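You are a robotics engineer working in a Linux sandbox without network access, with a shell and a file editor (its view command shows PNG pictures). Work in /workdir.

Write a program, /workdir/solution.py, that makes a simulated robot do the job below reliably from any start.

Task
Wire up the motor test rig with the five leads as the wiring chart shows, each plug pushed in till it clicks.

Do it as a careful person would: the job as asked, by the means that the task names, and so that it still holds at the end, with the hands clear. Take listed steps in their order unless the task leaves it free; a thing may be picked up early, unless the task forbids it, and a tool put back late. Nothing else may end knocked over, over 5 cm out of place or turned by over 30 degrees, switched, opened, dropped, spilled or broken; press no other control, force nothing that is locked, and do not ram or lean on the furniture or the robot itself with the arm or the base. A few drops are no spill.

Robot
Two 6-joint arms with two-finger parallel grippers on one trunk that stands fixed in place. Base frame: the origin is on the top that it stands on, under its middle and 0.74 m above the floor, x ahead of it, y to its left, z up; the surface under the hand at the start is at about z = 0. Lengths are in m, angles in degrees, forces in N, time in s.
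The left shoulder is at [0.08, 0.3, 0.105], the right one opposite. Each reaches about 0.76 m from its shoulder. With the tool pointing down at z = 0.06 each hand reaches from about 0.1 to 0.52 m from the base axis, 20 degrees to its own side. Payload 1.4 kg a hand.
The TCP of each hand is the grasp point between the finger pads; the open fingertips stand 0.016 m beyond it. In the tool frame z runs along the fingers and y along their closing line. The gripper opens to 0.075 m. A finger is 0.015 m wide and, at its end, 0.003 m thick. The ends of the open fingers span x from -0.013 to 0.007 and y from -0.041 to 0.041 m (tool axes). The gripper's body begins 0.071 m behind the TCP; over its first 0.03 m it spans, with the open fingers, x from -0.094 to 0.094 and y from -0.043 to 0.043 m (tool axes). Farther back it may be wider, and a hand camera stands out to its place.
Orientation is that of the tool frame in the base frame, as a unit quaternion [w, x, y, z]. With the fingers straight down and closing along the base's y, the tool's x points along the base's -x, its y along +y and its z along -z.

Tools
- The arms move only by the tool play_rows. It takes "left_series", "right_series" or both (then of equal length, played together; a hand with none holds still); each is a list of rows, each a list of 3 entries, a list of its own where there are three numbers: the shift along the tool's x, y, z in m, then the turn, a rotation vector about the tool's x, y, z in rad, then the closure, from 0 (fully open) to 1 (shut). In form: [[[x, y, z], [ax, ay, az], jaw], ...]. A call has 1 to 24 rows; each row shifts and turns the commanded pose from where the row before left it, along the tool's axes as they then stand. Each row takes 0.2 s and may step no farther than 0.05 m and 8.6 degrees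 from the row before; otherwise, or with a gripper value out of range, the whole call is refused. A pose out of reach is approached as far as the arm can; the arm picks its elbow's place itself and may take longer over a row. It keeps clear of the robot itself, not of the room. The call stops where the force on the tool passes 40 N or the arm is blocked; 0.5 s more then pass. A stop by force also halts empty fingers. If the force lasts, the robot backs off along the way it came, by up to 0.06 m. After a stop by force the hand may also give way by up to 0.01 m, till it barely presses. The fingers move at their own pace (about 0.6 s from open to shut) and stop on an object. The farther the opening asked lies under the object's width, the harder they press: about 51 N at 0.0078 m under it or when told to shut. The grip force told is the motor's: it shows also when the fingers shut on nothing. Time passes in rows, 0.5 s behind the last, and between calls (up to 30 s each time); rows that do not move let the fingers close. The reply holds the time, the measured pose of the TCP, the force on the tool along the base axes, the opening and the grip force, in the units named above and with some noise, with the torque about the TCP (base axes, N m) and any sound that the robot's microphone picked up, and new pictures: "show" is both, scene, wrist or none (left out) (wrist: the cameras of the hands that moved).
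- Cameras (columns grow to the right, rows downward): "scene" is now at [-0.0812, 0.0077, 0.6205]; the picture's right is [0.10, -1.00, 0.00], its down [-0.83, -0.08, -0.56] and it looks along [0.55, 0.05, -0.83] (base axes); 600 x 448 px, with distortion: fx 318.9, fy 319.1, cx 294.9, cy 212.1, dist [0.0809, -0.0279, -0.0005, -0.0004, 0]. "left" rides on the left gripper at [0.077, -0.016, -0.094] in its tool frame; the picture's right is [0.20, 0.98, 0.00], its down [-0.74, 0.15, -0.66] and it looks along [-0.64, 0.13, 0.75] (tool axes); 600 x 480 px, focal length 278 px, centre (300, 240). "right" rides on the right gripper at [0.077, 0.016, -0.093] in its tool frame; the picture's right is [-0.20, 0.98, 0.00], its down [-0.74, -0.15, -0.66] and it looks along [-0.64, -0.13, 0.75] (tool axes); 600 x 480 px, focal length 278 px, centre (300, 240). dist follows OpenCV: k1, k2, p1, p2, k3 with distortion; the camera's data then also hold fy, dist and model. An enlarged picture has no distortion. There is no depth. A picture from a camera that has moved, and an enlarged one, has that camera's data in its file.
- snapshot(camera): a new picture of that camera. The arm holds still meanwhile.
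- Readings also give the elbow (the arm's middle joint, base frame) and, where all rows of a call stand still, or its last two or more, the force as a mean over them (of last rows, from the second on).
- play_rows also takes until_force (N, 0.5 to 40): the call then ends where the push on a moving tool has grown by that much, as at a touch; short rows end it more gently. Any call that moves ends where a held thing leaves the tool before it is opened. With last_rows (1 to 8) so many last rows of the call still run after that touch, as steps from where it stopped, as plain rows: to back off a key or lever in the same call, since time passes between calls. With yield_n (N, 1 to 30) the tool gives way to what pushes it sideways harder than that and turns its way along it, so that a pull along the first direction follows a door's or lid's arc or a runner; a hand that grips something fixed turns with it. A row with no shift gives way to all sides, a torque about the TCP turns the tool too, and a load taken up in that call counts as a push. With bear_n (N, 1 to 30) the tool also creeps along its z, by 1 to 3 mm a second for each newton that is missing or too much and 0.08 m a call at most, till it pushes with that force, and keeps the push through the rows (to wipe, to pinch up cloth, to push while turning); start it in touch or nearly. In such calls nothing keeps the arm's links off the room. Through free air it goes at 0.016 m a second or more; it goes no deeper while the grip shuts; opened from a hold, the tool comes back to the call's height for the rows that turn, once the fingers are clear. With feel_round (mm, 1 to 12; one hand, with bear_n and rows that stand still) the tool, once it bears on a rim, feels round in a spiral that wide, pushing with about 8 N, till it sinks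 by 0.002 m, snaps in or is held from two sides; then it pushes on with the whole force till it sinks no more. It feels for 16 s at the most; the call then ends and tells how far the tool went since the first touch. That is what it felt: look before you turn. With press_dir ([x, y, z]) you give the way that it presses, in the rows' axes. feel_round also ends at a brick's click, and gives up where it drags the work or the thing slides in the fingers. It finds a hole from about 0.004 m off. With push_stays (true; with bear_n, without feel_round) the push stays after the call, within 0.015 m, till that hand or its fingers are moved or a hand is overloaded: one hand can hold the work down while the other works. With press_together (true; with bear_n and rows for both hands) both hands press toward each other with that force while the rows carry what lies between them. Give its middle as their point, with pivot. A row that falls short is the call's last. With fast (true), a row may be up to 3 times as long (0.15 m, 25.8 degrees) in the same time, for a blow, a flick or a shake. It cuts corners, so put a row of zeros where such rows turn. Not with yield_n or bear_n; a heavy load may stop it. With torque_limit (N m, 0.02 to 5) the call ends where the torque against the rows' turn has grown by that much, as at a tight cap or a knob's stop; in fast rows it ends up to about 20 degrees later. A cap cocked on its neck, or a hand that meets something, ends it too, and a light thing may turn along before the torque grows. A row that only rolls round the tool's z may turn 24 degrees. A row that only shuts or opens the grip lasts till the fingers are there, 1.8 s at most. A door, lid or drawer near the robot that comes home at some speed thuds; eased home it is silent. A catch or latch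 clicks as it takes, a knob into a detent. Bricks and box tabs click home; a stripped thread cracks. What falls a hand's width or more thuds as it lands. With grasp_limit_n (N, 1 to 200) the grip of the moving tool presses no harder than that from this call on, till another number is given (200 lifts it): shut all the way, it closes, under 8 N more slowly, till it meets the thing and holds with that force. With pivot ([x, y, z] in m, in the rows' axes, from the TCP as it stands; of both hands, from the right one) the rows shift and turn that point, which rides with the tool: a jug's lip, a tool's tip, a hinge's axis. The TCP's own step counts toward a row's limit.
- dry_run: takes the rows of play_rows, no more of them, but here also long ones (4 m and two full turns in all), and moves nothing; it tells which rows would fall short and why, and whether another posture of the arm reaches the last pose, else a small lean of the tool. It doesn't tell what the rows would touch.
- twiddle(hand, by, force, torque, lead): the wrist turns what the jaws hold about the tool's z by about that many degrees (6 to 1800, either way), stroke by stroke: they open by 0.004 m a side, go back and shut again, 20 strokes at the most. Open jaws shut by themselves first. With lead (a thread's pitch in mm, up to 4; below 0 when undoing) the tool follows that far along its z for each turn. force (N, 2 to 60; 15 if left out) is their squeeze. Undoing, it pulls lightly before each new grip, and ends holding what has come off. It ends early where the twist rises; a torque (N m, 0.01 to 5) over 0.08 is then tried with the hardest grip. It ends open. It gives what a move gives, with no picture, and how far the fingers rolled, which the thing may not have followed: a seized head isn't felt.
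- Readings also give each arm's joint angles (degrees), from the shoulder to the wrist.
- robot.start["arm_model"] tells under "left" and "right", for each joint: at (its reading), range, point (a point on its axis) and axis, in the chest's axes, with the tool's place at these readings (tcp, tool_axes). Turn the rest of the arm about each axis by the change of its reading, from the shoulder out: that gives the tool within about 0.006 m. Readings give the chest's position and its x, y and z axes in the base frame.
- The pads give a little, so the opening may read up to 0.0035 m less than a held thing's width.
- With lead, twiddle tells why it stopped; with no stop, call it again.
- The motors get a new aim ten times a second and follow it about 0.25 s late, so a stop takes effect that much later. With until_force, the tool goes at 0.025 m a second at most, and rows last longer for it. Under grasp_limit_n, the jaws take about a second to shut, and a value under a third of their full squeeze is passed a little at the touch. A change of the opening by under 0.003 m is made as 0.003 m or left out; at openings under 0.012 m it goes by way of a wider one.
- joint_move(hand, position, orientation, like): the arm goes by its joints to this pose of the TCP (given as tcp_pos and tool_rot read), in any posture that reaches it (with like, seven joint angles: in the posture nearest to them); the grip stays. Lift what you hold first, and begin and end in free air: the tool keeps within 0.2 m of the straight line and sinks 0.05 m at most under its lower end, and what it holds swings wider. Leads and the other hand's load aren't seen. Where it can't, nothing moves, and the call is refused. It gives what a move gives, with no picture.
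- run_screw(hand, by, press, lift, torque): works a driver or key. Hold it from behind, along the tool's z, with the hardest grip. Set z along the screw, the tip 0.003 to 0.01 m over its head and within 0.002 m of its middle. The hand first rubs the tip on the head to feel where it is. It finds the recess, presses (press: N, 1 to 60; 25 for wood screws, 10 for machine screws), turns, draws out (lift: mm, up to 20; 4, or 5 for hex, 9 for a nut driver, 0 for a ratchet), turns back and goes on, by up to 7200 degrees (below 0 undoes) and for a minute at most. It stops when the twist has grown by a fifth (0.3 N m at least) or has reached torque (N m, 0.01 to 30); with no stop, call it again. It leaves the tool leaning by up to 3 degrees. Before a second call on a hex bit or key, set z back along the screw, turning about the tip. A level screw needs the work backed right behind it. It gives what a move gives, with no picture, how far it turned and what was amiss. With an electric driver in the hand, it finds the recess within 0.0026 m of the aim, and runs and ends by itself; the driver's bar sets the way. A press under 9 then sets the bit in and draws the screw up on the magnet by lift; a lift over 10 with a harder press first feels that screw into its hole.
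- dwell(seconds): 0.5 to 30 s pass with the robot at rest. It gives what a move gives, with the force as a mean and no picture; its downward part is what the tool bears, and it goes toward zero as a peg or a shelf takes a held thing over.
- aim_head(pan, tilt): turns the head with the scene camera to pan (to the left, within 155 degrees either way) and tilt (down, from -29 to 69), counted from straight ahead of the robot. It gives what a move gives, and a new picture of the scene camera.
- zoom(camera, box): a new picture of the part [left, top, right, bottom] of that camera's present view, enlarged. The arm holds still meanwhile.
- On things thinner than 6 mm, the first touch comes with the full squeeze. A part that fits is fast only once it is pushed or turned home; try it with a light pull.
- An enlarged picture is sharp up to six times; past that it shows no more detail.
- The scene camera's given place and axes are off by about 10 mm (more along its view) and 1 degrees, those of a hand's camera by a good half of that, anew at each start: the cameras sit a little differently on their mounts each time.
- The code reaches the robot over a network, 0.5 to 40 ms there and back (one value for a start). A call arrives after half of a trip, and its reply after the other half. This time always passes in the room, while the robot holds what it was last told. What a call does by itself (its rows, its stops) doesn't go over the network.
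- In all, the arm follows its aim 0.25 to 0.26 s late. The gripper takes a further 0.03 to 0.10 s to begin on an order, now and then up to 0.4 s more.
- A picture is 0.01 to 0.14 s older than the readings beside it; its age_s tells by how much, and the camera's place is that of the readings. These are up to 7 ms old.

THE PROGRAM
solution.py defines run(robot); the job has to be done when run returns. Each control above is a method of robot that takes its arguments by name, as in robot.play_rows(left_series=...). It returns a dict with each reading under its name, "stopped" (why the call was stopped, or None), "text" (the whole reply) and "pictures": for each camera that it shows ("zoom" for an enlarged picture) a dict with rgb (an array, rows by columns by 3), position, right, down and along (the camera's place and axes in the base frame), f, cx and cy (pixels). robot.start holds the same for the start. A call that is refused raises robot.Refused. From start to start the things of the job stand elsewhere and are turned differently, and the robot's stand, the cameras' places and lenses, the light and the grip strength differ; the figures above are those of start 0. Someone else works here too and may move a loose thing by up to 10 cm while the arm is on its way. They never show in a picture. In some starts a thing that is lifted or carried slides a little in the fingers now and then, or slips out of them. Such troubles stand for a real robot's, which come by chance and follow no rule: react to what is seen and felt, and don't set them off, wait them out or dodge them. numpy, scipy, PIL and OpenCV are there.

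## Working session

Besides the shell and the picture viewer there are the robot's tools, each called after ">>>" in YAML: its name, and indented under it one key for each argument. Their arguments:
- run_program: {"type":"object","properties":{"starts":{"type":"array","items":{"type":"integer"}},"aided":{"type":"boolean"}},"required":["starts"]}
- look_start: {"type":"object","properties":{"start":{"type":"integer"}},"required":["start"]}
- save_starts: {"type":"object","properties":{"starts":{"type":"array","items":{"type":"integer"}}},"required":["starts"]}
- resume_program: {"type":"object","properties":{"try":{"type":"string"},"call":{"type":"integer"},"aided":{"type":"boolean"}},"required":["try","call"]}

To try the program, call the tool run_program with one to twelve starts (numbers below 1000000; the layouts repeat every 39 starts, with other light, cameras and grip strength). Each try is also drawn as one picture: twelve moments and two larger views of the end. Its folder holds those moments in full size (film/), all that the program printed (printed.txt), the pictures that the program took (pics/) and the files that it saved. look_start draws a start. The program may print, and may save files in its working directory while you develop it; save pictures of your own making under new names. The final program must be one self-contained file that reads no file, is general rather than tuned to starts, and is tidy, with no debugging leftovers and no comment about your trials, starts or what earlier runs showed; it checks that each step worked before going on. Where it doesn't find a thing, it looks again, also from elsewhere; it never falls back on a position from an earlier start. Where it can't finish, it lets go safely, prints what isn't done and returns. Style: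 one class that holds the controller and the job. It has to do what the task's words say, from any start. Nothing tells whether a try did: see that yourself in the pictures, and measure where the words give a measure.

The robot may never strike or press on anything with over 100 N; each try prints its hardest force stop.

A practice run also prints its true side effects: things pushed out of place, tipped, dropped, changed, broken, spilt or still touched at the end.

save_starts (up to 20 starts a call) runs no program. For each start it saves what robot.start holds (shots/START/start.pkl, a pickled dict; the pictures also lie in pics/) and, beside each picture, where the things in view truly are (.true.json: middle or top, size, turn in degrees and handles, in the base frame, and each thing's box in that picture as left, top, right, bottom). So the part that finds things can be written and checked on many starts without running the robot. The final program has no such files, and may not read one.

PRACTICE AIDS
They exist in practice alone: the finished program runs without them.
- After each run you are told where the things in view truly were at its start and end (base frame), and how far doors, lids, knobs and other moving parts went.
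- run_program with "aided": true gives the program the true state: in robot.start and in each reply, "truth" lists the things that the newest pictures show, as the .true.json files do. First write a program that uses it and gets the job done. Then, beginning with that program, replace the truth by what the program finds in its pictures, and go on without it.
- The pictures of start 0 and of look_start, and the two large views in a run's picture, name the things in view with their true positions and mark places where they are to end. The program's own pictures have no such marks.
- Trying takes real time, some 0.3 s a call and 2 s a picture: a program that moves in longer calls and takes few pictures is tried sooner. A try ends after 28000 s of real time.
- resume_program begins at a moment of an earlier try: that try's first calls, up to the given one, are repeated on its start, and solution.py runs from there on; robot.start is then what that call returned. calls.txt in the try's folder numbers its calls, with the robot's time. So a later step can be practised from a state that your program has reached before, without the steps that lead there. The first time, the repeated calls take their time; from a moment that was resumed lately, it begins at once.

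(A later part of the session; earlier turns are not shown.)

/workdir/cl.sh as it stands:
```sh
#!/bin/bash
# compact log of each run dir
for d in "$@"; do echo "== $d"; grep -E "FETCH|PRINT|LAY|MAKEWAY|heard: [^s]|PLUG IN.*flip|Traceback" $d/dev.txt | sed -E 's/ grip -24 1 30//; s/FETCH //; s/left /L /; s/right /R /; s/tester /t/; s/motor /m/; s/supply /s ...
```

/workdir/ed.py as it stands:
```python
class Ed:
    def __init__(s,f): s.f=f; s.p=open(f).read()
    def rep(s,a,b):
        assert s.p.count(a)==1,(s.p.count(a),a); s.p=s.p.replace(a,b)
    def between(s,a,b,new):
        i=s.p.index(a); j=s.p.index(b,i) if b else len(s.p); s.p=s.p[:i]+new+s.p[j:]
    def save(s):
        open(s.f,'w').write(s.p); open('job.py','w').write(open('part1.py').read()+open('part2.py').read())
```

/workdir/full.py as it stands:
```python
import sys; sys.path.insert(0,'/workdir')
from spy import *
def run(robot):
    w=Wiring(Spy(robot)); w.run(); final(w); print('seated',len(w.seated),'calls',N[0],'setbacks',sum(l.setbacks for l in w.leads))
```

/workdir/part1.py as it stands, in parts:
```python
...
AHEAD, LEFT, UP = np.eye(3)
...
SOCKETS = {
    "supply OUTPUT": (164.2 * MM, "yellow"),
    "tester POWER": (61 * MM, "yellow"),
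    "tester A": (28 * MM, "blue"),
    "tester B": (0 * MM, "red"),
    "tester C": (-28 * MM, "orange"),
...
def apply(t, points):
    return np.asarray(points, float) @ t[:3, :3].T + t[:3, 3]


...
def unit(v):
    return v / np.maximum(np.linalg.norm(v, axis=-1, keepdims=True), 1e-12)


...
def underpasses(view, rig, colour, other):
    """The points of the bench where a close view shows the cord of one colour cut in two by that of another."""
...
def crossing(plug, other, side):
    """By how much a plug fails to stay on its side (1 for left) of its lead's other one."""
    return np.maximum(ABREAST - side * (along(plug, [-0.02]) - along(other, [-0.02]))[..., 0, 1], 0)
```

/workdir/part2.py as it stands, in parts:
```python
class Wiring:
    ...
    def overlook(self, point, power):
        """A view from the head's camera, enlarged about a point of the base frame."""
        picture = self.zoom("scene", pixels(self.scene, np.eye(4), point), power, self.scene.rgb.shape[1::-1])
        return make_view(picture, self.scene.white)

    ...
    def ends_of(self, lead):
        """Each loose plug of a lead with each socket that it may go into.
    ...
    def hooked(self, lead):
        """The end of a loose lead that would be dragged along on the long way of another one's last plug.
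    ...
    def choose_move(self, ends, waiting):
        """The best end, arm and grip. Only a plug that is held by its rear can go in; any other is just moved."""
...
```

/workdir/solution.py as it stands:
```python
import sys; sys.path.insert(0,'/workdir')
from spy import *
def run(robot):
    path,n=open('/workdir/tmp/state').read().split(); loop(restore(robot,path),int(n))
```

View /workdir/m.png

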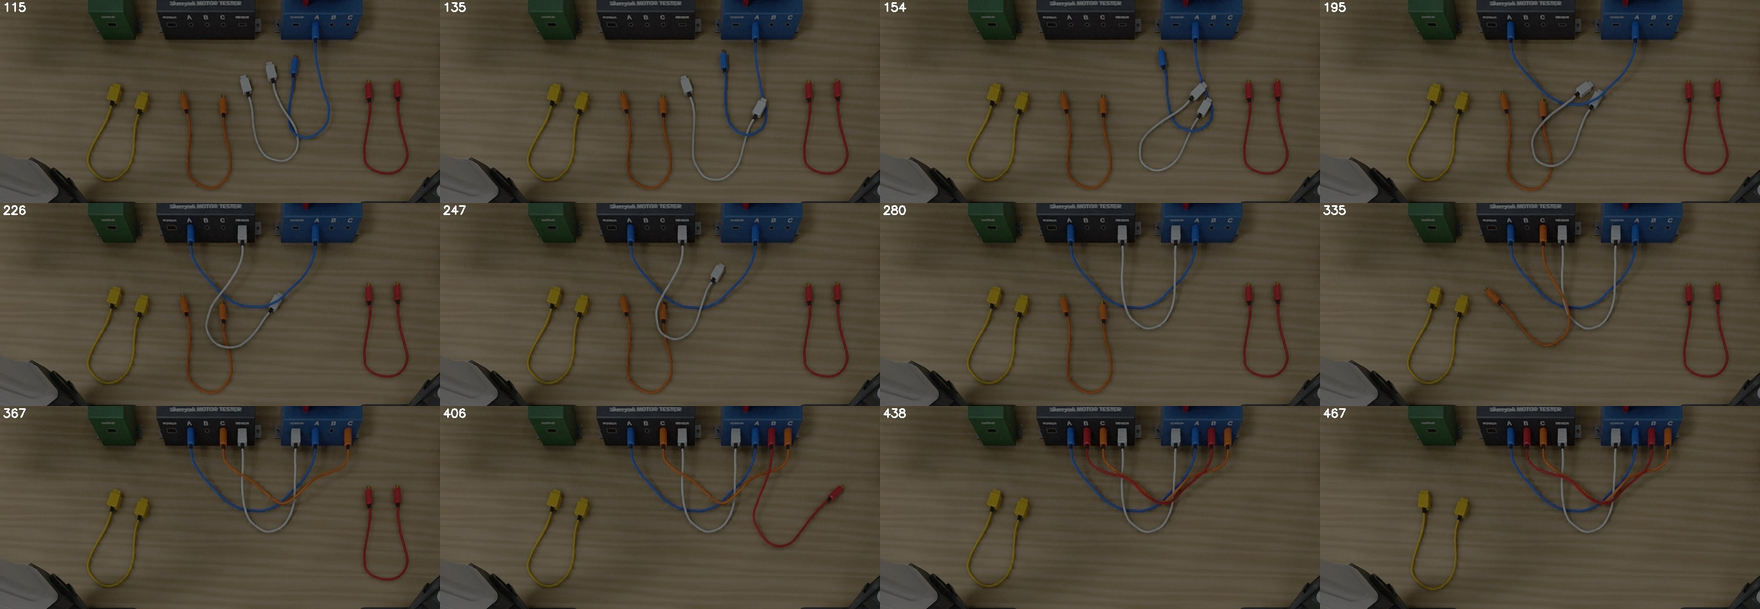

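```bash
cd /workdir && python3 - <<'EOF'
from ed import Ed
e=Ed('part2.py')
e.between('''    def hooked(self, lead):''','''    def choose_move(''','''    def hooked(self, lead):
        """The end of a loose lead that would be dragged along on the long way of another one's last plug.

        Seen from that plug, the loose cord lies first over the other and then under it, so the two are linked.
        The end has to be laid beyond a fence: the line from that plug to the second crossing.
        """
        last, *more = self.ends_of(lead) or [None]
        if not last or more or lead.unhooks > 1 or abs(last.plug[1, 3] - SOCKETS[last.socket][0]) < 0.12:
            return []
        view, here = self.overlook(apply(self.rig @ last.plug, -0.11 * AHEAD), 5), last.plug[:3, 3]
        for other in (other for other in self.leads if len(other.plugs) == 2):
            under, over = (sorted(underpasses(view, self.rig, *pair) - here, key=np.linalg.norm)
                           for pair in itertools.permutations((lead.colour, other.colour)))
            if (under and over and np.linalg.norm(under[0]) < np.linalg.norm(over[0])
                    and abs(under[0] @ last.plug[:3, 1]) < abs((here + under[0])[1] - last.partner[1, 3])):
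                end = min(self.ends_of(other), key=lambda end: (np.linalg.norm(end.plug[:3, 3] - here), end.swapped))
                across = unit(np.cross(UP, over[0]))
                end.fence = Record(at=here[:2], normal=across[:2] * np.sign(across @ (here - end.plug[:3, 3])))
                lead.unhooks += 1
                return [end]
        return []

''')
e.save()
EOF
python3 -c "import job" && cp full.py solution.py
```

```text
(no output)
```

>>> run_program:
  starts: [72,73,74,75,76,77,89,90,96,101,78,79]
  aided: true

```text
start 72: the program ran to its end; ended at 446 s after 429 calls; force stops 0; side effects: none; picture: runs/050_start72/film.png
truly, at the start (base frame, m): yellow lead middle [0.198, 0.198, 0.003]; yellow plug middle [0.293, 0.228, 0.006], turned -88.0 degrees; yellow plug middle [0.296, 0.176, 0.006], turned -88.0 degrees; orange lead middle [0.224, 0.087, 0.003]; orange plug middle [0.311, 0.135, 0.006], turned -76.0 degrees; orange plug middle [0.324, 0.084, 0.006], turned -76.0 degrees; white lead middle [0.247, -0.043, 0.003]; white plug middle [0.334, 0.007, 0.005], turned -75.0 degrees; white plug middle [0.348, -0.043, 0.005], turned -75.0 degrees; blue lead middle [0.178, -0.12, 0.003]; blue plug middle [0.275, -0.092, 0.006], turned -89.0 degrees; blue plug middle [0.276, -0.144, 0.006], turned -89.0 degrees; red lead middle [0.292, -0.272, 0.003]; red plug middle [0.385, -0.234, 0.006], turned -83.0 degrees; red plug middle [0.391, -0.286, 0.006], turned -83.0 degrees; scrap tray middle [0.357, -0.42, 0.015], turned -90.0 degrees
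truly, at the end (base frame, m): yellow lead middle [0.29, 0.183, 0.018]; yellow plug middle [0.384, 0.235, 0.036], turned -90.0 degrees; yellow plug middle [0.384, 0.132, 0.036], turned -90.0 degrees; orange lead middle [0.314, -0.063, 0.031]; orange plug middle [0.383, -0.172, 0.036], turned -91.0 degrees; orange plug middle [0.384, 0.043, 0.036], turned -89.0 degrees; white lead middle [0.29, -0.035, 0.017]; white plug middle [0.384, 0.01, 0.036], turned -90.0 degrees; white plug middle [0.384, -0.082, 0.036], turned -90.0 degrees; blue lead middle [0.303, -0.009, 0.024]; blue plug middle [0.384, 0.099, 0.036], turned -90.0 degrees; blue plug middle [0.384, -0.116, 0.036], turned -90.0 degrees; red lead middle [0.309, -0.04, 0.035]; red plug middle [0.384, -0.144, 0.036], turned -90.0 degrees; red plug middle [0.384, 0.071, 0.036], turned -90.0 degrees; wheel nut middle [0.347, -0.6, 0.094], turned -90.0 degrees
seated 10 calls 429 setbacks 0

start 73: the program ran to its end; ended at 485 s after 466 calls; force stops 0; side effects: none; picture: runs/050_start73/film.png
truly, at the start (base frame, m): yellow lead middle [0.197, 0.226, 0.003]; yellow plug middle [0.292, 0.254, 0.006], turned -88.0 degrees; yellow plug middle [0.294, 0.202, 0.006], turned -88.0 degrees; orange lead middle [0.201, 0.097, 0.003]; orange plug middle [0.29, 0.141, 0.006], turned -78.0 degrees; orange plug middle [0.301, 0.09, 0.006], turned -78.0 degrees; white lead middle [0.211, 0.016, 0.003]; white plug middle [0.309, 0.039, 0.005], turned -92.0 degrees; white plug middle [0.307, -0.013, 0.005], turned -92.0 degrees; blue lead middle [0.169, -0.077, 0.003]; blue plug middle [0.269, -0.077, 0.006], turned -105.0 degrees; blue plug middle [0.255, -0.128, 0.006], turned -105.0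 degrees; red lead middle [0.194, -0.207, 0.003]; red plug middle [0.294, -0.202, 0.006], turned -103.0 degrees; red plug middle [0.282, -0.253, 0.006], turned -103.0 degrees; scrap tray middle [0.357, -0.42, 0.015], turned -90.0 degrees
truly, at the end (base frame, m): yellow lead middle [0.29, 0.183, 0.018]; yellow plug middle [0.384, 0.235, 0.036], turned -90.0 degrees; yellow plug middle [0.384, 0.132, 0.036], turned -90.0 degrees; orange lead middle [0.315, -0.063, 0.026]; orange plug middle [0.384, -0.172, 0.036], turned -91.0 degrees; orange plug middle [0.384, 0.043, 0.036], turned -89.0 degrees; white lead middle [0.29, -0.032, 0.018]; white plug middle [0.384, 0.01, 0.036], turned -90.0 degrees; white plug middle [0.384, -0.082, 0.036], turned -90.0 degrees; blue lead middle [0.317, -0.016, 0.033]; blue plug middle [0.384, 0.099, 0.036], turned -90.0 degrees; blue plug middle [0.384, -0.116, 0.036], turned -90.0 degrees; red lead middle [0.309, -0.04, 0.035]; red plug middle [0.384, -0.144, 0.036], turned -91.0 degrees; red plug middle [0.384, 0.071, 0.036], turned -90.0 degrees; wheel nut middle [0.347, -0.6, 0.094], turned -90.0 degrees
seated 10 calls 466 setbacks 0

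start 74: the program ran to its end; ended at 443 s after 432 calls; force stops 0; side effects: none; picture: runs/050_start74/film.png
truly, at the start (base frame, m): yellow lead middle [0.25, 0.288, 0.003]; yellow plug middle [0.345, 0.257, 0.006], turned -123.0 degrees; yellow plug middle [0.316, 0.213, 0.006], turned -123.0 degrees; orange lead middle [0.212, 0.124, 0.003]; orange plug middle [0.31, 0.139, 0.006], turned -96.0 degrees; orange plug middle [0.304, 0.087, 0.006], turned -96.0 degrees; white lead middle [0.262, 0.006, 0.003]; white plug middle [0.351, 0.053, 0.005], turned -77.0 degrees; white plug middle [0.362, 0.003, 0.005], turned -77.0 degrees; blue lead middle [0.193, -0.085, 0.003]; blue plug middle [0.292, -0.103, 0.006], turned -115.0 degrees; blue plug middle [0.27, -0.15, 0.006], turned -115.0 degrees; red lead middle [0.17, -0.253, 0.003]; red plug middle [0.253, -0.197, 0.006], turned -71.0 degrees; red plug middle [0.27, -0.246, 0.006], turned -71.0 degrees; scrap tray middle [0.357, -0.42, 0.015], turned -90.0 degrees
truly, at the end (base frame, m): yellow lead middle [0.29, 0.183, 0.018]; yellow plug middle [0.384, 0.235, 0.036], turned -90.0 degrees; yellow plug middle [0.384, 0.132, 0.035], turned -90.0 degrees; orange lead middle [0.314, -0.064, 0.026]; orange plug middle [0.383, -0.172, 0.036], turned -91.0 degrees; orange plug middle [0.384, 0.042, 0.036], turned -88.0 degrees; white lead middle [0.29, -0.035, 0.017]; white plug middle [0.384, 0.01, 0.036], turned -90.0 degrees; white plug middle [0.384, -0.082, 0.036], turned -90.0 degrees; blue lead middle [0.321, -0.013, 0.032]; blue plug middle [0.383, 0.098, 0.036], turned -87.0 degrees; blue plug middle [0.384, -0.116, 0.036], turned -91.0 degrees; red lead middle [0.308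, -0.04, 0.034]; red plug middle [0.384, -0.144, 0.036], turned -90.0 degrees; red plug middle [0.384, 0.071, 0.036], turned -90.0 degrees; wheel nut middle [0.347, -0.6, 0.094], turned -90.0 degrees
seated 10 calls 432 setbacks 0

start 75: the program ran to its end; ended at 428 s after 412 calls; force stops 0; side effects: none; picture: runs/050_start75/film.png
truly, at the start (base frame, m): yellow lead middle [0.237, 0.251, 0.003]; yellow plug middle [0.336, 0.242, 0.006], turned -110.0 degrees; yellow plug middle [0.318, 0.193, 0.006], turned -110.0 degrees; orange lead middle [0.239, 0.036, 0.005]; orange plug middle [0.303, 0.112, 0.006], turned -55.0 degrees; orange plug middle [0.332, 0.07, 0.006], turned -56.0 degrees; white lead middle [0.247, -0.02, 0.003]; white plug middle [0.347, -0.018, 0.005], turned -104.0 degrees; white plug middle [0.334, -0.068, 0.005], turned -104.0 degrees; blue lead middle [0.205, -0.103, 0.003]; blue plug middle [0.304, -0.12, 0.006], turned -115.0 degrees; blue plug middle [0.282, -0.167, 0.006], turned -115.0 degrees; red lead middle [0.211, -0.304, 0.003]; red plug middle [0.306, -0.274, 0.006], turned -88.0 degrees; red plug middle [0.308, -0.326, 0.006], turned -88.0 degrees; scrap tray middle [0.357, -0.47, 0.015], turned -90.0 degrees
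truly, at the end (base frame, m): yellow lead middle [0.29, 0.134, 0.018]; yellow plug middle [0.384, 0.185, 0.036], turned -90.0 degrees; yellow plug middle [0.384, 0.082, 0.036], turned -90.0 degrees; orange lead middle [0.315, -0.113, 0.031]; orange plug middle [0.384, -0.222, 0.036], turned -90.0 degrees; orange plug middle [0.384, -0.007, 0.036], turned -90.0 degrees; white lead middle [0.29, -0.083, 0.017]; white plug middle [0.384, -0.04, 0.036], turned -90.0 degrees; white plug middle [0.384, -0.132, 0.036], turned -90.0 degrees; blue lead middle [0.303, -0.059, 0.024]; blue plug middle [0.384, 0.049, 0.036], turned -89.0 degrees; blue plug middle [0.384, -0.166, 0.036], turned -91.0 degrees; red lead middle [0.309, -0.09, 0.034]; red plug middle [0.384, -0.194, 0.036], turned -90.0 degrees; red plug middle [0.384, 0.021, 0.036], turned -90.0 degrees; scrap tray middle [0.357, -0.47, 0.015], turned -90.0 degrees
seated 10 calls 412 setbacks 0

start 76: the program ran to its end; ended at 454 s after 424 calls; force stops 0; side effects: none; picture: runs/050_start76/film.png
truly, at the start (base frame, m): yellow lead middle [0.206, 0.25, 0.003]; yellow plug middle [0.305, 0.252, 0.006], turned -104.0 degrees; yellow plug middle [0.293, 0.201, 0.006], turned -104.0 degrees; orange lead middle [0.228, 0.089, 0.003]; orange plug middle [0.319, 0.13, 0.006], turned -81.0 degrees; orange plug middle [0.327, 0.078, 0.006], turned -81.0 degrees; white lead middle [0.233, 0.002, 0.003]; white plug middle [0.329, 0.031, 0.005], turned -88.0 degrees; white plug middle [0.331, -0.021, 0.005], turned -88.0 degrees; blue lead middle [0.225, -0.139, 0.003]; blue plug middle [0.299, -0.071, 0.006], turned -63.0 degrees; blue plug middle [0.323, -0.118, 0.006], turned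 -63.0 degrees; red lead middle [0.286, -0.314, 0.003]; red plug middle [0.345, -0.234, 0.006], turned -52.0 degrees; red plug middle [0.377, -0.275, 0.006], turned -52.0 degrees; scrap tray middle [0.357, -0.42, 0.015], turned -90.0 degrees
truly, at the end (base frame, m): yellow lead middle [0.29, 0.184, 0.019]; yellow plug middle [0.384, 0.235, 0.036], turned -90.0 degrees; yellow plug middle [0.384, 0.132, 0.036], turned -90.0 degrees; orange lead middle [0.314, -0.063, 0.031]; orange plug middle [0.384, -0.172, 0.036], turned -90.0 degrees; orange plug middle [0.384, 0.043, 0.036], turned -90.0 degrees; white lead middle [0.29, -0.035, 0.017]; white plug middle [0.384, 0.01, 0.036], turned -90.0 degrees; white plug middle [0.384, -0.082, 0.036], turned -90.0 degrees; blue lead middle [0.303, -0.009, 0.024]; blue plug middle [0.384, 0.099, 0.036], turned -90.0 degrees; blue plug middle [0.384, -0.116, 0.036], turned -91.0 degrees; red lead middle [0.309, -0.04, 0.035]; red plug middle [0.384, -0.144, 0.036], turned -90.0 degrees; red plug middle [0.384, 0.071, 0.036], turned -90.0 degrees; wheel nut middle [0.347, -0.6, 0.094], turned -90.0 degrees
seated 10 calls 424 setbacks 0

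start 77: the program ran to its end; ended at 453 s after 427 calls; force stops 0; side effects: none; picture: runs/050_start77/film.png
truly, at the start (base frame, m): yellow lead middle [0.212, 0.098, 0.003]; yellow plug middle [0.236, 0.189, 0.006], turned -38.0 degrees; yellow plug middle [0.313, 0.153, 0.006], turned -51.0 degrees; orange lead middle [0.213, 0.075, 0.005]; orange plug middle [0.313, 0.085, 0.006], turned -98.0 degrees; orange plug middle [0.303, 0.035, 0.006], turned -98.0 degrees; white lead middle [0.221, -0.084, 0.004]; white plug middle [0.272, 0.008, 0.005], turned -42.0 degrees; white plug middle [0.313, -0.044, 0.005], turned -50.0 degrees; blue lead middle [0.219, -0.091, 0.005]; blue plug middle [0.318, -0.093, 0.006], turned -108.0 degrees; blue plug middle [0.305, -0.145, 0.006], turned -109.0 degrees; red lead middle [0.26, -0.277, 0.003]; red plug middle [0.333, -0.209, 0.006], turned -62.0 degrees; red plug middle [0.357, -0.255, 0.006], turned -62.0 degrees; scrap tray middle [0.357, -0.47, 0.015], turned -90.0 degrees
truly, at the end (base frame, m): yellow lead middle [0.29, 0.134, 0.021]; yellow plug middle [0.384, 0.185, 0.036], turned -90.0 degrees; yellow plug middle [0.384, 0.082, 0.036], turned -90.0 degrees; orange lead middle [0.31, -0.112, 0.03]; orange plug middle [0.384, -0.222, 0.036], turned -91.0 degrees; orange plug middle [0.384, -0.007, 0.036], turned -90.0 degrees; white lead middle [0.29, -0.079, 0.018]; white plug middle [0.384, -0.04, 0.036], turned -90.0 degrees; white plug middle [0.384, -0.132, 0.036], turned -90.0 degrees; blue lead middle [0.305, -0.06, 0.018]; blue plug middle [0.384, 0.049, 0.036], turned -90.0 degrees; blue plug middle [0.384, -0.166, 0.036], turned -90.0 degrees; red lead middle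 [0.313, -0.091, 0.032]; red plug middle [0.384, -0.194, 0.036], turned -91.0 degrees; red plug middle [0.384, 0.021, 0.036], turned -89.0 degrees; scrap tray middle [0.357, -0.47, 0.015], turned -90.0 degrees
seated 10 calls 427 setbacks 1

start 89: the program ran to its end; ended at 529 s after 562 calls; force stops 0; side effects: none; picture: runs/050_start89/film.png
truly, at the start (base frame, m): yellow lead middle [0.253, 0.214, 0.003]; yellow plug middle [0.335, 0.27, 0.006], turned -71.0 degrees; yellow plug middle [0.352, 0.221, 0.006], turned -71.0 degrees; orange lead middle [0.212, 0.072, 0.004]; orange plug middle [0.311, 0.057, 0.006], turned -114.0 degrees; orange plug middle [0.288, 0.008, 0.006], turned -115.0 degrees; white lead middle [0.246, -0.007, 0.003]; white plug middle [0.343, 0.019, 0.005], turned -91.0 degrees; white plug middle [0.343, -0.033, 0.005], turned -90.0 degrees; blue lead middle [0.19, -0.093, 0.003]; blue plug middle [0.287, -0.066, 0.006], turned -90.0 degrees; blue plug middle [0.287, -0.118, 0.006], turned -90.0 degrees; red lead middle [0.26, -0.231, 0.003]; red plug middle [0.352, -0.193, 0.006], turned -83.0 degrees; red plug middle [0.359, -0.245, 0.006], turned -83.0 degrees; scrap tray middle [0.357, -0.42, 0.015], turned -90.0 degrees
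truly, at the end (base frame, m): yellow lead middle [0.29, 0.183, 0.018]; yellow plug middle [0.384, 0.235, 0.036], turned -90.0 degrees; yellow plug middle [0.384, 0.132, 0.036], turned -90.0 degrees; orange lead middle [0.304, -0.062, 0.027]; orange plug middle [0.384, 0.043, 0.036], turned -90.0 degrees; orange plug middle [0.384, -0.172, 0.036], turned -91.0 degrees; white lead middle [0.29, -0.033, 0.018]; white plug middle [0.384, 0.01, 0.036], turned -90.0 degrees; white plug middle [0.384, -0.082, 0.036], turned -90.0 degrees; blue lead middle [0.319, -0.011, 0.042]; blue plug middle [0.383, 0.098, 0.036], turned -87.0 degrees; blue plug middle [0.383, -0.115, 0.036], turned -93.0 degrees; red lead middle [0.312, -0.038, 0.033]; red plug middle [0.384, -0.144, 0.036], turned -91.0 degrees; red plug middle [0.384, 0.071, 0.036], turned -89.0 degrees; wheel nut middle [0.347, -0.6, 0.094], turned -90.0 degrees
seated 10 calls 562 setbacks 0

start 90: the program ran to its end; ended at 523 s after 509 calls; force stops 0; side effects: none; picture: runs/050_start90/film.png
truly, at the start (base frame, m): yellow lead middle [0.192, 0.246, 0.003]; yellow plug middle [0.291, 0.241, 0.006], turned -108.0 degrees; yellow plug middle [0.276, 0.191, 0.006], turned -108.0 degrees; orange lead middle [0.223, 0.042, 0.003]; orange plug middle [0.285, 0.12, 0.006], turned -53.0 degrees; orange plug middle [0.316, 0.078, 0.006], turned -53.0 degrees; white lead middle [0.216, -0.046, 0.004]; white plug middle [0.308, 0.005, 0.005], turned -74.0 degrees; white plug middle [0.311, -0.046, 0.005], turned -73.0 degrees; blue lead middle [0.243, -0.107, 0.004]; blue plug middle [0.341, -0.086, 0.006], turned -93.0 degrees; blue plug middle [0.338, -0.139, 0.006], turned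 -94.0 degrees; red lead middle [0.203, -0.248, 0.003]; red plug middle [0.298, -0.218, 0.006], turned -88.0 degrees; red plug middle [0.3, -0.27, 0.006], turned -88.0 degrees; scrap tray middle [0.357, -0.42, 0.015], turned -90.0 degrees
truly, at the end (base frame, m): yellow lead middle [0.29, 0.184, 0.018]; yellow plug middle [0.384, 0.235, 0.036], turned -90.0 degrees; yellow plug middle [0.384, 0.132, 0.036], turned -90.0 degrees; orange lead middle [0.315, -0.063, 0.029]; orange plug middle [0.383, -0.172, 0.036], turned -90.0 degrees; orange plug middle [0.384, 0.043, 0.036], turned -89.0 degrees; white lead middle [0.29, -0.032, 0.018]; white plug middle [0.384, 0.01, 0.036], turned -90.0 degrees; white plug middle [0.384, -0.082, 0.036], turned -90.0 degrees; blue lead middle [0.304, -0.008, 0.022]; blue plug middle [0.384, 0.099, 0.036], turned -90.0 degrees; blue plug middle [0.384, -0.116, 0.036], turned -91.0 degrees; red lead middle [0.309, -0.04, 0.034]; red plug middle [0.384, -0.144, 0.036], turned -90.0 degrees; red plug middle [0.384, 0.071, 0.036], turned -90.0 degrees; wheel nut middle [0.347, -0.6, 0.094], turned -90.0 degrees
seated 10 calls 509 setbacks 1

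start 96: the program ran to its end; ended at 469 s after 435 calls; force stops 0; side effects: none; picture: runs/050_start96/film.png
truly, at the start (base frame, m): yellow lead middle [0.168, 0.169, 0.004]; yellow plug middle [0.256, 0.229, 0.006], turned -67.0 degrees; yellow plug middle [0.262, 0.174, 0.006], turned -68.0 degrees; orange lead middle [0.201, 0.104, 0.004]; orange plug middle [0.3, 0.104, 0.006], turned -104.0 degrees; orange plug middle [0.288, 0.054, 0.006], turned -105.0 degrees; white lead middle [0.188, -0.031, 0.003]; white plug middle [0.277, 0.015, 0.005], turned -77.0 degrees; white plug middle [0.289, -0.036, 0.005], turned -78.0 degrees; blue lead middle [0.166, -0.113, 0.003]; blue plug middle [0.262, -0.082, 0.006], turned -87.0 degrees; blue plug middle [0.263, -0.134, 0.006], turned -88.0 degrees; red lead middle [0.279, -0.253, 0.003]; red plug middle [0.377, -0.233, 0.006], turned -94.0 degrees; red plug middle [0.374, -0.285, 0.006], turned -94.0 degrees; scrap tray middle [0.307, -0.42, 0.015], turned -90.0 degrees
truly, at the end (base frame, m): yellow lead middle [0.24, 0.183, 0.018]; yellow plug middle [0.334, 0.235, 0.036], turned -90.0 degrees; yellow plug middle [0.334, 0.132, 0.036], turned -90.0 degrees; orange lead middle [0.264, -0.063, 0.031]; orange plug middle [0.333, -0.172, 0.036], turned -90.0 degrees; orange plug middle [0.334, 0.043, 0.036], turned -90.0 degrees; white lead middle [0.24, -0.035, 0.017]; white plug middle [0.334, 0.01, 0.036], turned -90.0 degrees; white plug middle [0.334, -0.082, 0.036], turned -90.0 degrees; blue lead middle [0.253, -0.009, 0.024]; blue plug middle [0.334, 0.099, 0.036], turned -90.0 degrees; blue plug middle [0.334, -0.116, 0.036], turned -91.0 degrees; red lead middle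 [0.259, -0.04, 0.034]; red plug middle [0.334, -0.144, 0.036], turned -90.0 degrees; red plug middle [0.334, 0.071, 0.036], turned -89.0 degrees; wheel nut middle [0.297, -0.6, 0.094], turned -90.0 degrees
seated 10 calls 435 setbacks 0

start 101: the program ran to its end; ended at 449 s after 419 calls; force stops 0; side effects: none; picture: runs/050_start101/film.png
truly, at the start (base frame, m): yellow lead middle [0.239, 0.126, 0.004]; yellow plug middle [0.325, 0.177, 0.006], turned -73.0 degrees; yellow plug middle [0.335, 0.134, 0.006], turned -72.0 degrees; orange lead middle [0.244, 0.048, 0.005]; orange plug middle [0.333, 0.067, 0.006], turned -97.0 degrees; orange plug middle [0.347, 0.017, 0.006], turned -96.0 degrees; white lead middle [0.241, -0.048, 0.003]; white plug middle [0.342, -0.048, 0.005], turned -106.0 degrees; white plug middle [0.327, -0.099, 0.005], turned -107.0 degrees; blue lead middle [0.21, -0.167, 0.003]; blue plug middle [0.305, -0.2, 0.006], turned -124.0 degrees; blue plug middle [0.275, -0.243, 0.006], turned -124.0 degrees; red lead middle [0.307, -0.409, 0.003]; red plug middle [0.377, -0.338, 0.006], turned -60.0 degrees; red plug middle [0.403, -0.383, 0.006], turned -60.0 degrees; scrap tray middle [0.357, -0.52, 0.015], turned -90.0 degrees
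truly, at the end (base frame, m): yellow lead middle [0.29, 0.083, 0.018]; yellow plug middle [0.384, 0.135, 0.036], turned -90.0 degrees; yellow plug middle [0.384, 0.032, 0.036], turned -90.0 degrees; orange lead middle [0.313, -0.162, 0.03]; orange plug middle [0.383, -0.272, 0.036], turned -90.0 degrees; orange plug middle [0.384, -0.057, 0.036], turned -90.0 degrees; white lead middle [0.29, -0.137, 0.016]; white plug middle [0.384, -0.09, 0.036], turned -90.0 degrees; white plug middle [0.384, -0.182, 0.036], turned -90.0 degrees; blue lead middle [0.303, -0.109, 0.023]; blue plug middle [0.384, -0.001, 0.036], turned -89.0 degrees; blue plug middle [0.384, -0.216, 0.036], turned -91.0 degrees; red lead middle [0.308, -0.14, 0.033]; red plug middle [0.384, -0.244, 0.036], turned -90.0 degrees; red plug middle [0.384, -0.029, 0.036], turned -89.0 degrees; scrap tray middle [0.357, -0.52, 0.015], turned -90.0 degrees
seated 10 calls 419 setbacks 0

start 78: the program ran to its end; ended at 409 s after 382 calls; force stops 0; side effects: none; picture: runs/050_start78/film.png
truly, at the start (base frame, m): yellow lead middle [0.213, 0.294, 0.003]; yellow plug middle [0.311, 0.276, 0.006], turned -115.0 degrees; yellow plug middle [0.288, 0.229, 0.006], turned -115.0 degrees; orange lead middle [0.239, 0.114, 0.003]; orange plug middle [0.341, 0.141, 0.006], turned -83.0 degrees; orange plug middle [0.328, 0.093, 0.006], turned -87.0 degrees; white lead middle [0.252, 0.032, 0.003]; white plug middle [0.35, 0.04, 0.005], turned -101.0 degrees; white plug middle [0.344, -0.008, 0.005], turned -98.0 degrees; blue lead middle [0.233, -0.132, 0.003]; blue plug middle [0.314, -0.073, 0.006], turned -68.0 degrees; blue plug middle [0.333, -0.121, 0.006], turned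 -68.0 degrees; red lead middle [0.248, -0.228, 0.003]; red plug middle [0.339, -0.187, 0.006], turned -80.0 degrees; red plug middle [0.347, -0.238, 0.006], turned -80.0 degrees; scrap tray middle [0.357, -0.42, 0.015], turned -90.0 degrees
truly, at the end (base frame, m): yellow lead middle [0.29, 0.183, 0.018]; yellow plug middle [0.384, 0.235, 0.035], turned -90.0 degrees; yellow plug middle [0.384, 0.132, 0.036], turned -90.0 degrees; orange lead middle [0.312, -0.063, 0.031]; orange plug middle [0.384, -0.172, 0.035], turned -90.0 degrees; orange plug middle [0.384, 0.043, 0.036], turned -90.0 degrees; white lead middle [0.29, -0.037, 0.017]; white plug middle [0.384, 0.01, 0.036], turned -90.0 degrees; white plug middle [0.384, -0.082, 0.036], turned -90.0 degrees; blue lead middle [0.303, -0.009, 0.023]; blue plug middle [0.384, 0.099, 0.036], turned -90.0 degrees; blue plug middle [0.384, -0.116, 0.036], turned -91.0 degrees; red lead middle [0.314, -0.039, 0.035]; red plug middle [0.384, -0.144, 0.036], turned -90.0 degrees; red plug middle [0.384, 0.071, 0.036], turned -89.0 degrees; wheel nut middle [0.347, -0.6, 0.094], turned -90.0 degrees
seated 10 calls 382 setbacks 0

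start 79: the program ran to its end; ended at 383 s after 366 calls; force stops 0; side effects: none; picture: runs/050_start79/film.png
truly, at the start (base frame, m): yellow lead middle [0.225, 0.19, 0.003]; yellow plug middle [0.319, 0.222, 0.006], turned -87.0 degrees; yellow plug middle [0.322, 0.17, 0.006], turned -87.0 degrees; orange lead middle [0.211, 0.052, 0.003]; orange plug middle [0.297, 0.102, 0.006], turned -75.0 degrees; orange plug middle [0.311, 0.052, 0.006], turned -75.0 degrees; white lead middle [0.257, -0.088, 0.003]; white plug middle [0.345, -0.042, 0.005], turned -78.0 degrees; white plug middle [0.357, -0.092, 0.005], turned -78.0 degrees; blue lead middle [0.228, -0.12, 0.004]; blue plug middle [0.324, -0.136, 0.006], turned -111.0 degrees; blue plug middle [0.309, -0.18, 0.006], turned -112.0 degrees; red lead middle [0.307, -0.349, 0.003]; red plug middle [0.382, -0.283, 0.006], turned -64.0 degrees; red plug middle [0.405, -0.33, 0.006], turned -64.0 degrees; scrap tray middle [0.357, -0.47, 0.015], turned -90.0 degrees
truly, at the end (base frame, m): yellow lead middle [0.29, 0.134, 0.018]; yellow plug middle [0.384, 0.185, 0.036], turned -90.0 degrees; yellow plug middle [0.384, 0.082, 0.036], turned -90.0 degrees; orange lead middle [0.315, -0.113, 0.03]; orange plug middle [0.383, -0.222, 0.036], turned -90.0 degrees; orange plug middle [0.384, -0.007, 0.036], turned -90.0 degrees; white lead middle [0.29, -0.087, 0.016]; white plug middle [0.384, -0.04, 0.036], turned -90.0 degrees; white plug middle [0.384, -0.132, 0.036], turned -90.0 degrees; blue lead middle [0.303, -0.059, 0.023]; blue plug middle [0.384, 0.049, 0.036], turned -88.0 degrees; blue plug middle [0.384, -0.166, 0.036], turned -91.0 degrees; red lead middle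 [0.309, -0.089, 0.033]; red plug middle [0.384, -0.194, 0.036], turned -90.0 degrees; red plug middle [0.384, 0.021, 0.036], turned -90.0 degrees; wheel nut middle [0.347, -0.65, 0.094], turned -90.0 degrees
seated 10 calls 366 setbacks 0
```

```bash
cd /workdir; grep -E "PRINT|heard: [^s]" runs/050_*/dev.txt | cut -c10-170; H=30 ./cl.sh runs/050_start{77,89,90,73,74}; cat runs/04[3-9]*/dev.txt runs/05*/dev.txt | grep "#" | sed -E 's/^ *[0-9]+ +//; s/[0-9.]+/N/g' | sort | uniq -c | sort -rn | head -20 | cut -c1-220
```

```text
start101/dev.txt: 214 PRINT HOOK yellow (-54,162,45°) namespace(at=array([-0. ,  0.1]), normal=array([ 0.3, -1. ])) ['(-40,56,-6°)', '(-64,48,-10°)', '(-88,40,-1
start73/dev.txt:  60 PRINT the left arm was stopped: stopped in row 7 (left hand): the held thing left the tool; the commanded pose is now the measured one
start77/dev.txt: 372 PRINT the yellow plug sits too far back in the fingers
start90/dev.txt: 108 PRINT HOOK white (-41,-116,12°) namespace(at=array([-0. , -0.2]), normal=array([ 0.1, -1. ])) ['(-96,-200,-22°)', '(-72,-200,-20°)', '(-120,
start90/dev.txt: 437 PRINT the left camera does not show supply OUTPUT
start96/dev.txt: 238 PRINT HOOK yellow (-78,92,30°) namespace(at=array([-0.,  0.]), normal=array([ 0.1, -1. ])) ['(-104,0,-22°)', '(-80,8,-17°)', '(-128,0,-25°)'
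== runs/050_start77
 30 R b(-78,-169,-19) mA| 62 R b(-43,-101,8) tA| 93 R w(-51,5,65) mS| 124 R w(-117,10,73) tS| 155 R r(-51,-226,29) mB| 195 R r(-25,-276,-4) tB|flip| 234 L o(-80,13,-11) tC| 288 R o(-65,72,33) mC|flip| 319 L y(-150,174,53) sO| 358 L y(-35,120,-5) tP| 372 !yellow plug sits too far back in the fingers|>(-56,96,-23)| 385 L y(-44,95,-22) tP|
== runs/050_start89
WAY| 30 L o(-73,-18,-25) tC|>(-104,-8,-10)| 50 R b(-95,-189,0) mA| 82 L b(-74,-110,28) grip -50 1 30 tA|>(-64,-144,16)| 105 R b(-55,-133,22) tA|WAY| 136 L o(-95,-63,-23) grip -50 1 30 mC|>(-136,-56,-29)| 227 L w(-78,-68,-17) tS| 266 R w(-35,-111,-5) mS| 297 R r(-31,-263,7) mB| 329 R r(-27,-317,-20) tB|flip| 360 L o(-103,-11,-27) tC| 392 R o(-141,-114,-67) grip -56 -1 30 mC|>(-88,-240,-59)| 416 R o(-94,-242,-69) grip -24 1 15 mC|>(-32,-112,-25)| 440 R o(-17,-109,-18) mC| 471 L y(-32,153,19) tP| 502 L y(-49,203,39) sO|
== runs/050_start90
WAY| 30 R w(-72,-115,18) mS|>(-48,-112,3)|WAY| 49 L o(-69,13,38) tC|>(-112,-8,23)| 69 R b(-45,-211,-3) mA| 108 !HOOK w(-41,-116,12) namespace(at=array([-0. , -0.2]), norm|WAY| 109 R w(-41,-116,12) mS|>(-96,-200,-22)| 129 R b(-19,-145,4) tA| 160 R w(-87,-198,-18) mS| 201 R w(-75,-59,33) tS| 234 L o(-105,-7,23) tC| 266 R o(-94,69,46) mC|flip| 297 R r(-85,-289,3) mB| 329 R r(-81,-347,-46) tB|flip| 362 L y(-92,168,-17) grip -24 1 15 sO|>(-88,216,8)| 393 L y(-109,118,-18) tP| 424 L y(-93,209,56) sO| 437 !L camera does not show sO|>(-48,120,19)| 449 L y(-51,124,20) sO|
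== runs/050_start73
WAY| 30 L w(-75,-32,-1) tS|>(-128,-40,14)|WAY| 50 L w(-110,-36,-0) tS| 60 !L arm was stopped: stopped in row 7 (left hand): the held |WAY| 71 R w(-98,-35,2) tS|>(-128,-40,17)| 92 R b(-127,-200,-9) mA| 126 L b(-73,-103,35) tA| 159 L w(-117,-43,6) tS| 192 R w(-34,-105,-5) mS| 225 L o(-82,21,12) tC| 271 R o(-89,81,46) mC|flip| 302 R r(-89,-275,-12) mB| 336 R r(-98,-334,-51) tB|flip| 393 L y(-91,184,2) sO| 426 L y(-56,100,-23) tP|
== runs/050_start74
 30 R b(-113,-225,-24) mA| 62 L b(-32,-147,1) tA| 95 R w(-22,-67,13) mS| 128 L w(-34,-15,28) tS| 193 L o(-79,15,-6) tC| 225 R o(-70,74,37) mC|flip| 259 R r(-130,-266,20) grip -24 1 15 mB|>(-104,-240,35)| 290 R r(-96,-246,23) mB| 330 R r(-91,-333,-47) tB|flip| 361 L y(-41,181,-34) sO| 392 L y(-37,122,-4) tP|
    378 # ['heard: snap']
      8 # ['right hand out of reach, approached as far as the arm can: row N (row N: the arm would meet the other arm; short by N m and N degrees)']
      5 # ['heard: pop']
      3 # ['stopped in row N (right hand): the held thing left the tool; the commanded pose is now the measured one']
      2 # ['stopped in row N (left hand): the held thing left the tool; the commanded pose is now the measured one']
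      2 # ['heard: snap', 'stopped in row N (left hand): the arm was blocked; the commanded pose is now the measured one']
      2 # ['heard: pop, pop']
      1 # ['stopped in row N (right hand): the arm was blocked; the commanded pose is now the measured one']
      1 # ['stopped in row N (left hand): the arm was blocked; the commanded pose is now the measured one']
      1 # ["right hand out of reach, approached as far as the arm can: row N (row N: the arm can't take that pose from this posture; short by N m and N degrees)"]
```

```bash
cd /workdir && python3 - <<'EOF'
from PIL import Image
import glob
fs=[sorted(glob.glob(f'shots/{s}/pics/*scene.png'))[0] for s in (0,11,23,32)]
W=Image.new('RGB',(1800,1344//2*2))
for i,f in enumerate(fs): W.paste(Image.open(f).resize((900,672)),(i%2*900,i//2*672))
W.save('m.png')
EOF
ls runs/00[1-4]*/pics | head -30
```

```text
runs/002_start1/pics:
000_left.json
000_left.png
000_right.json
000_right.png
000_scene.json
000_scene.png

runs/004_start0/pics:
000_left.json
000_left.png
000_right.json
000_right.png
000_scene.json
000_scene.png
001_zoom.json
001_zoom.png
002_zoom.json
002_zoom.png
003_zoom.json
003_zoom.png
004_zoom.json
004_zoom.png
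005_left.json
005_left.png
006_zoom.json
006_zoom.png
007_left.json
007_left.png
007_scene.json
```

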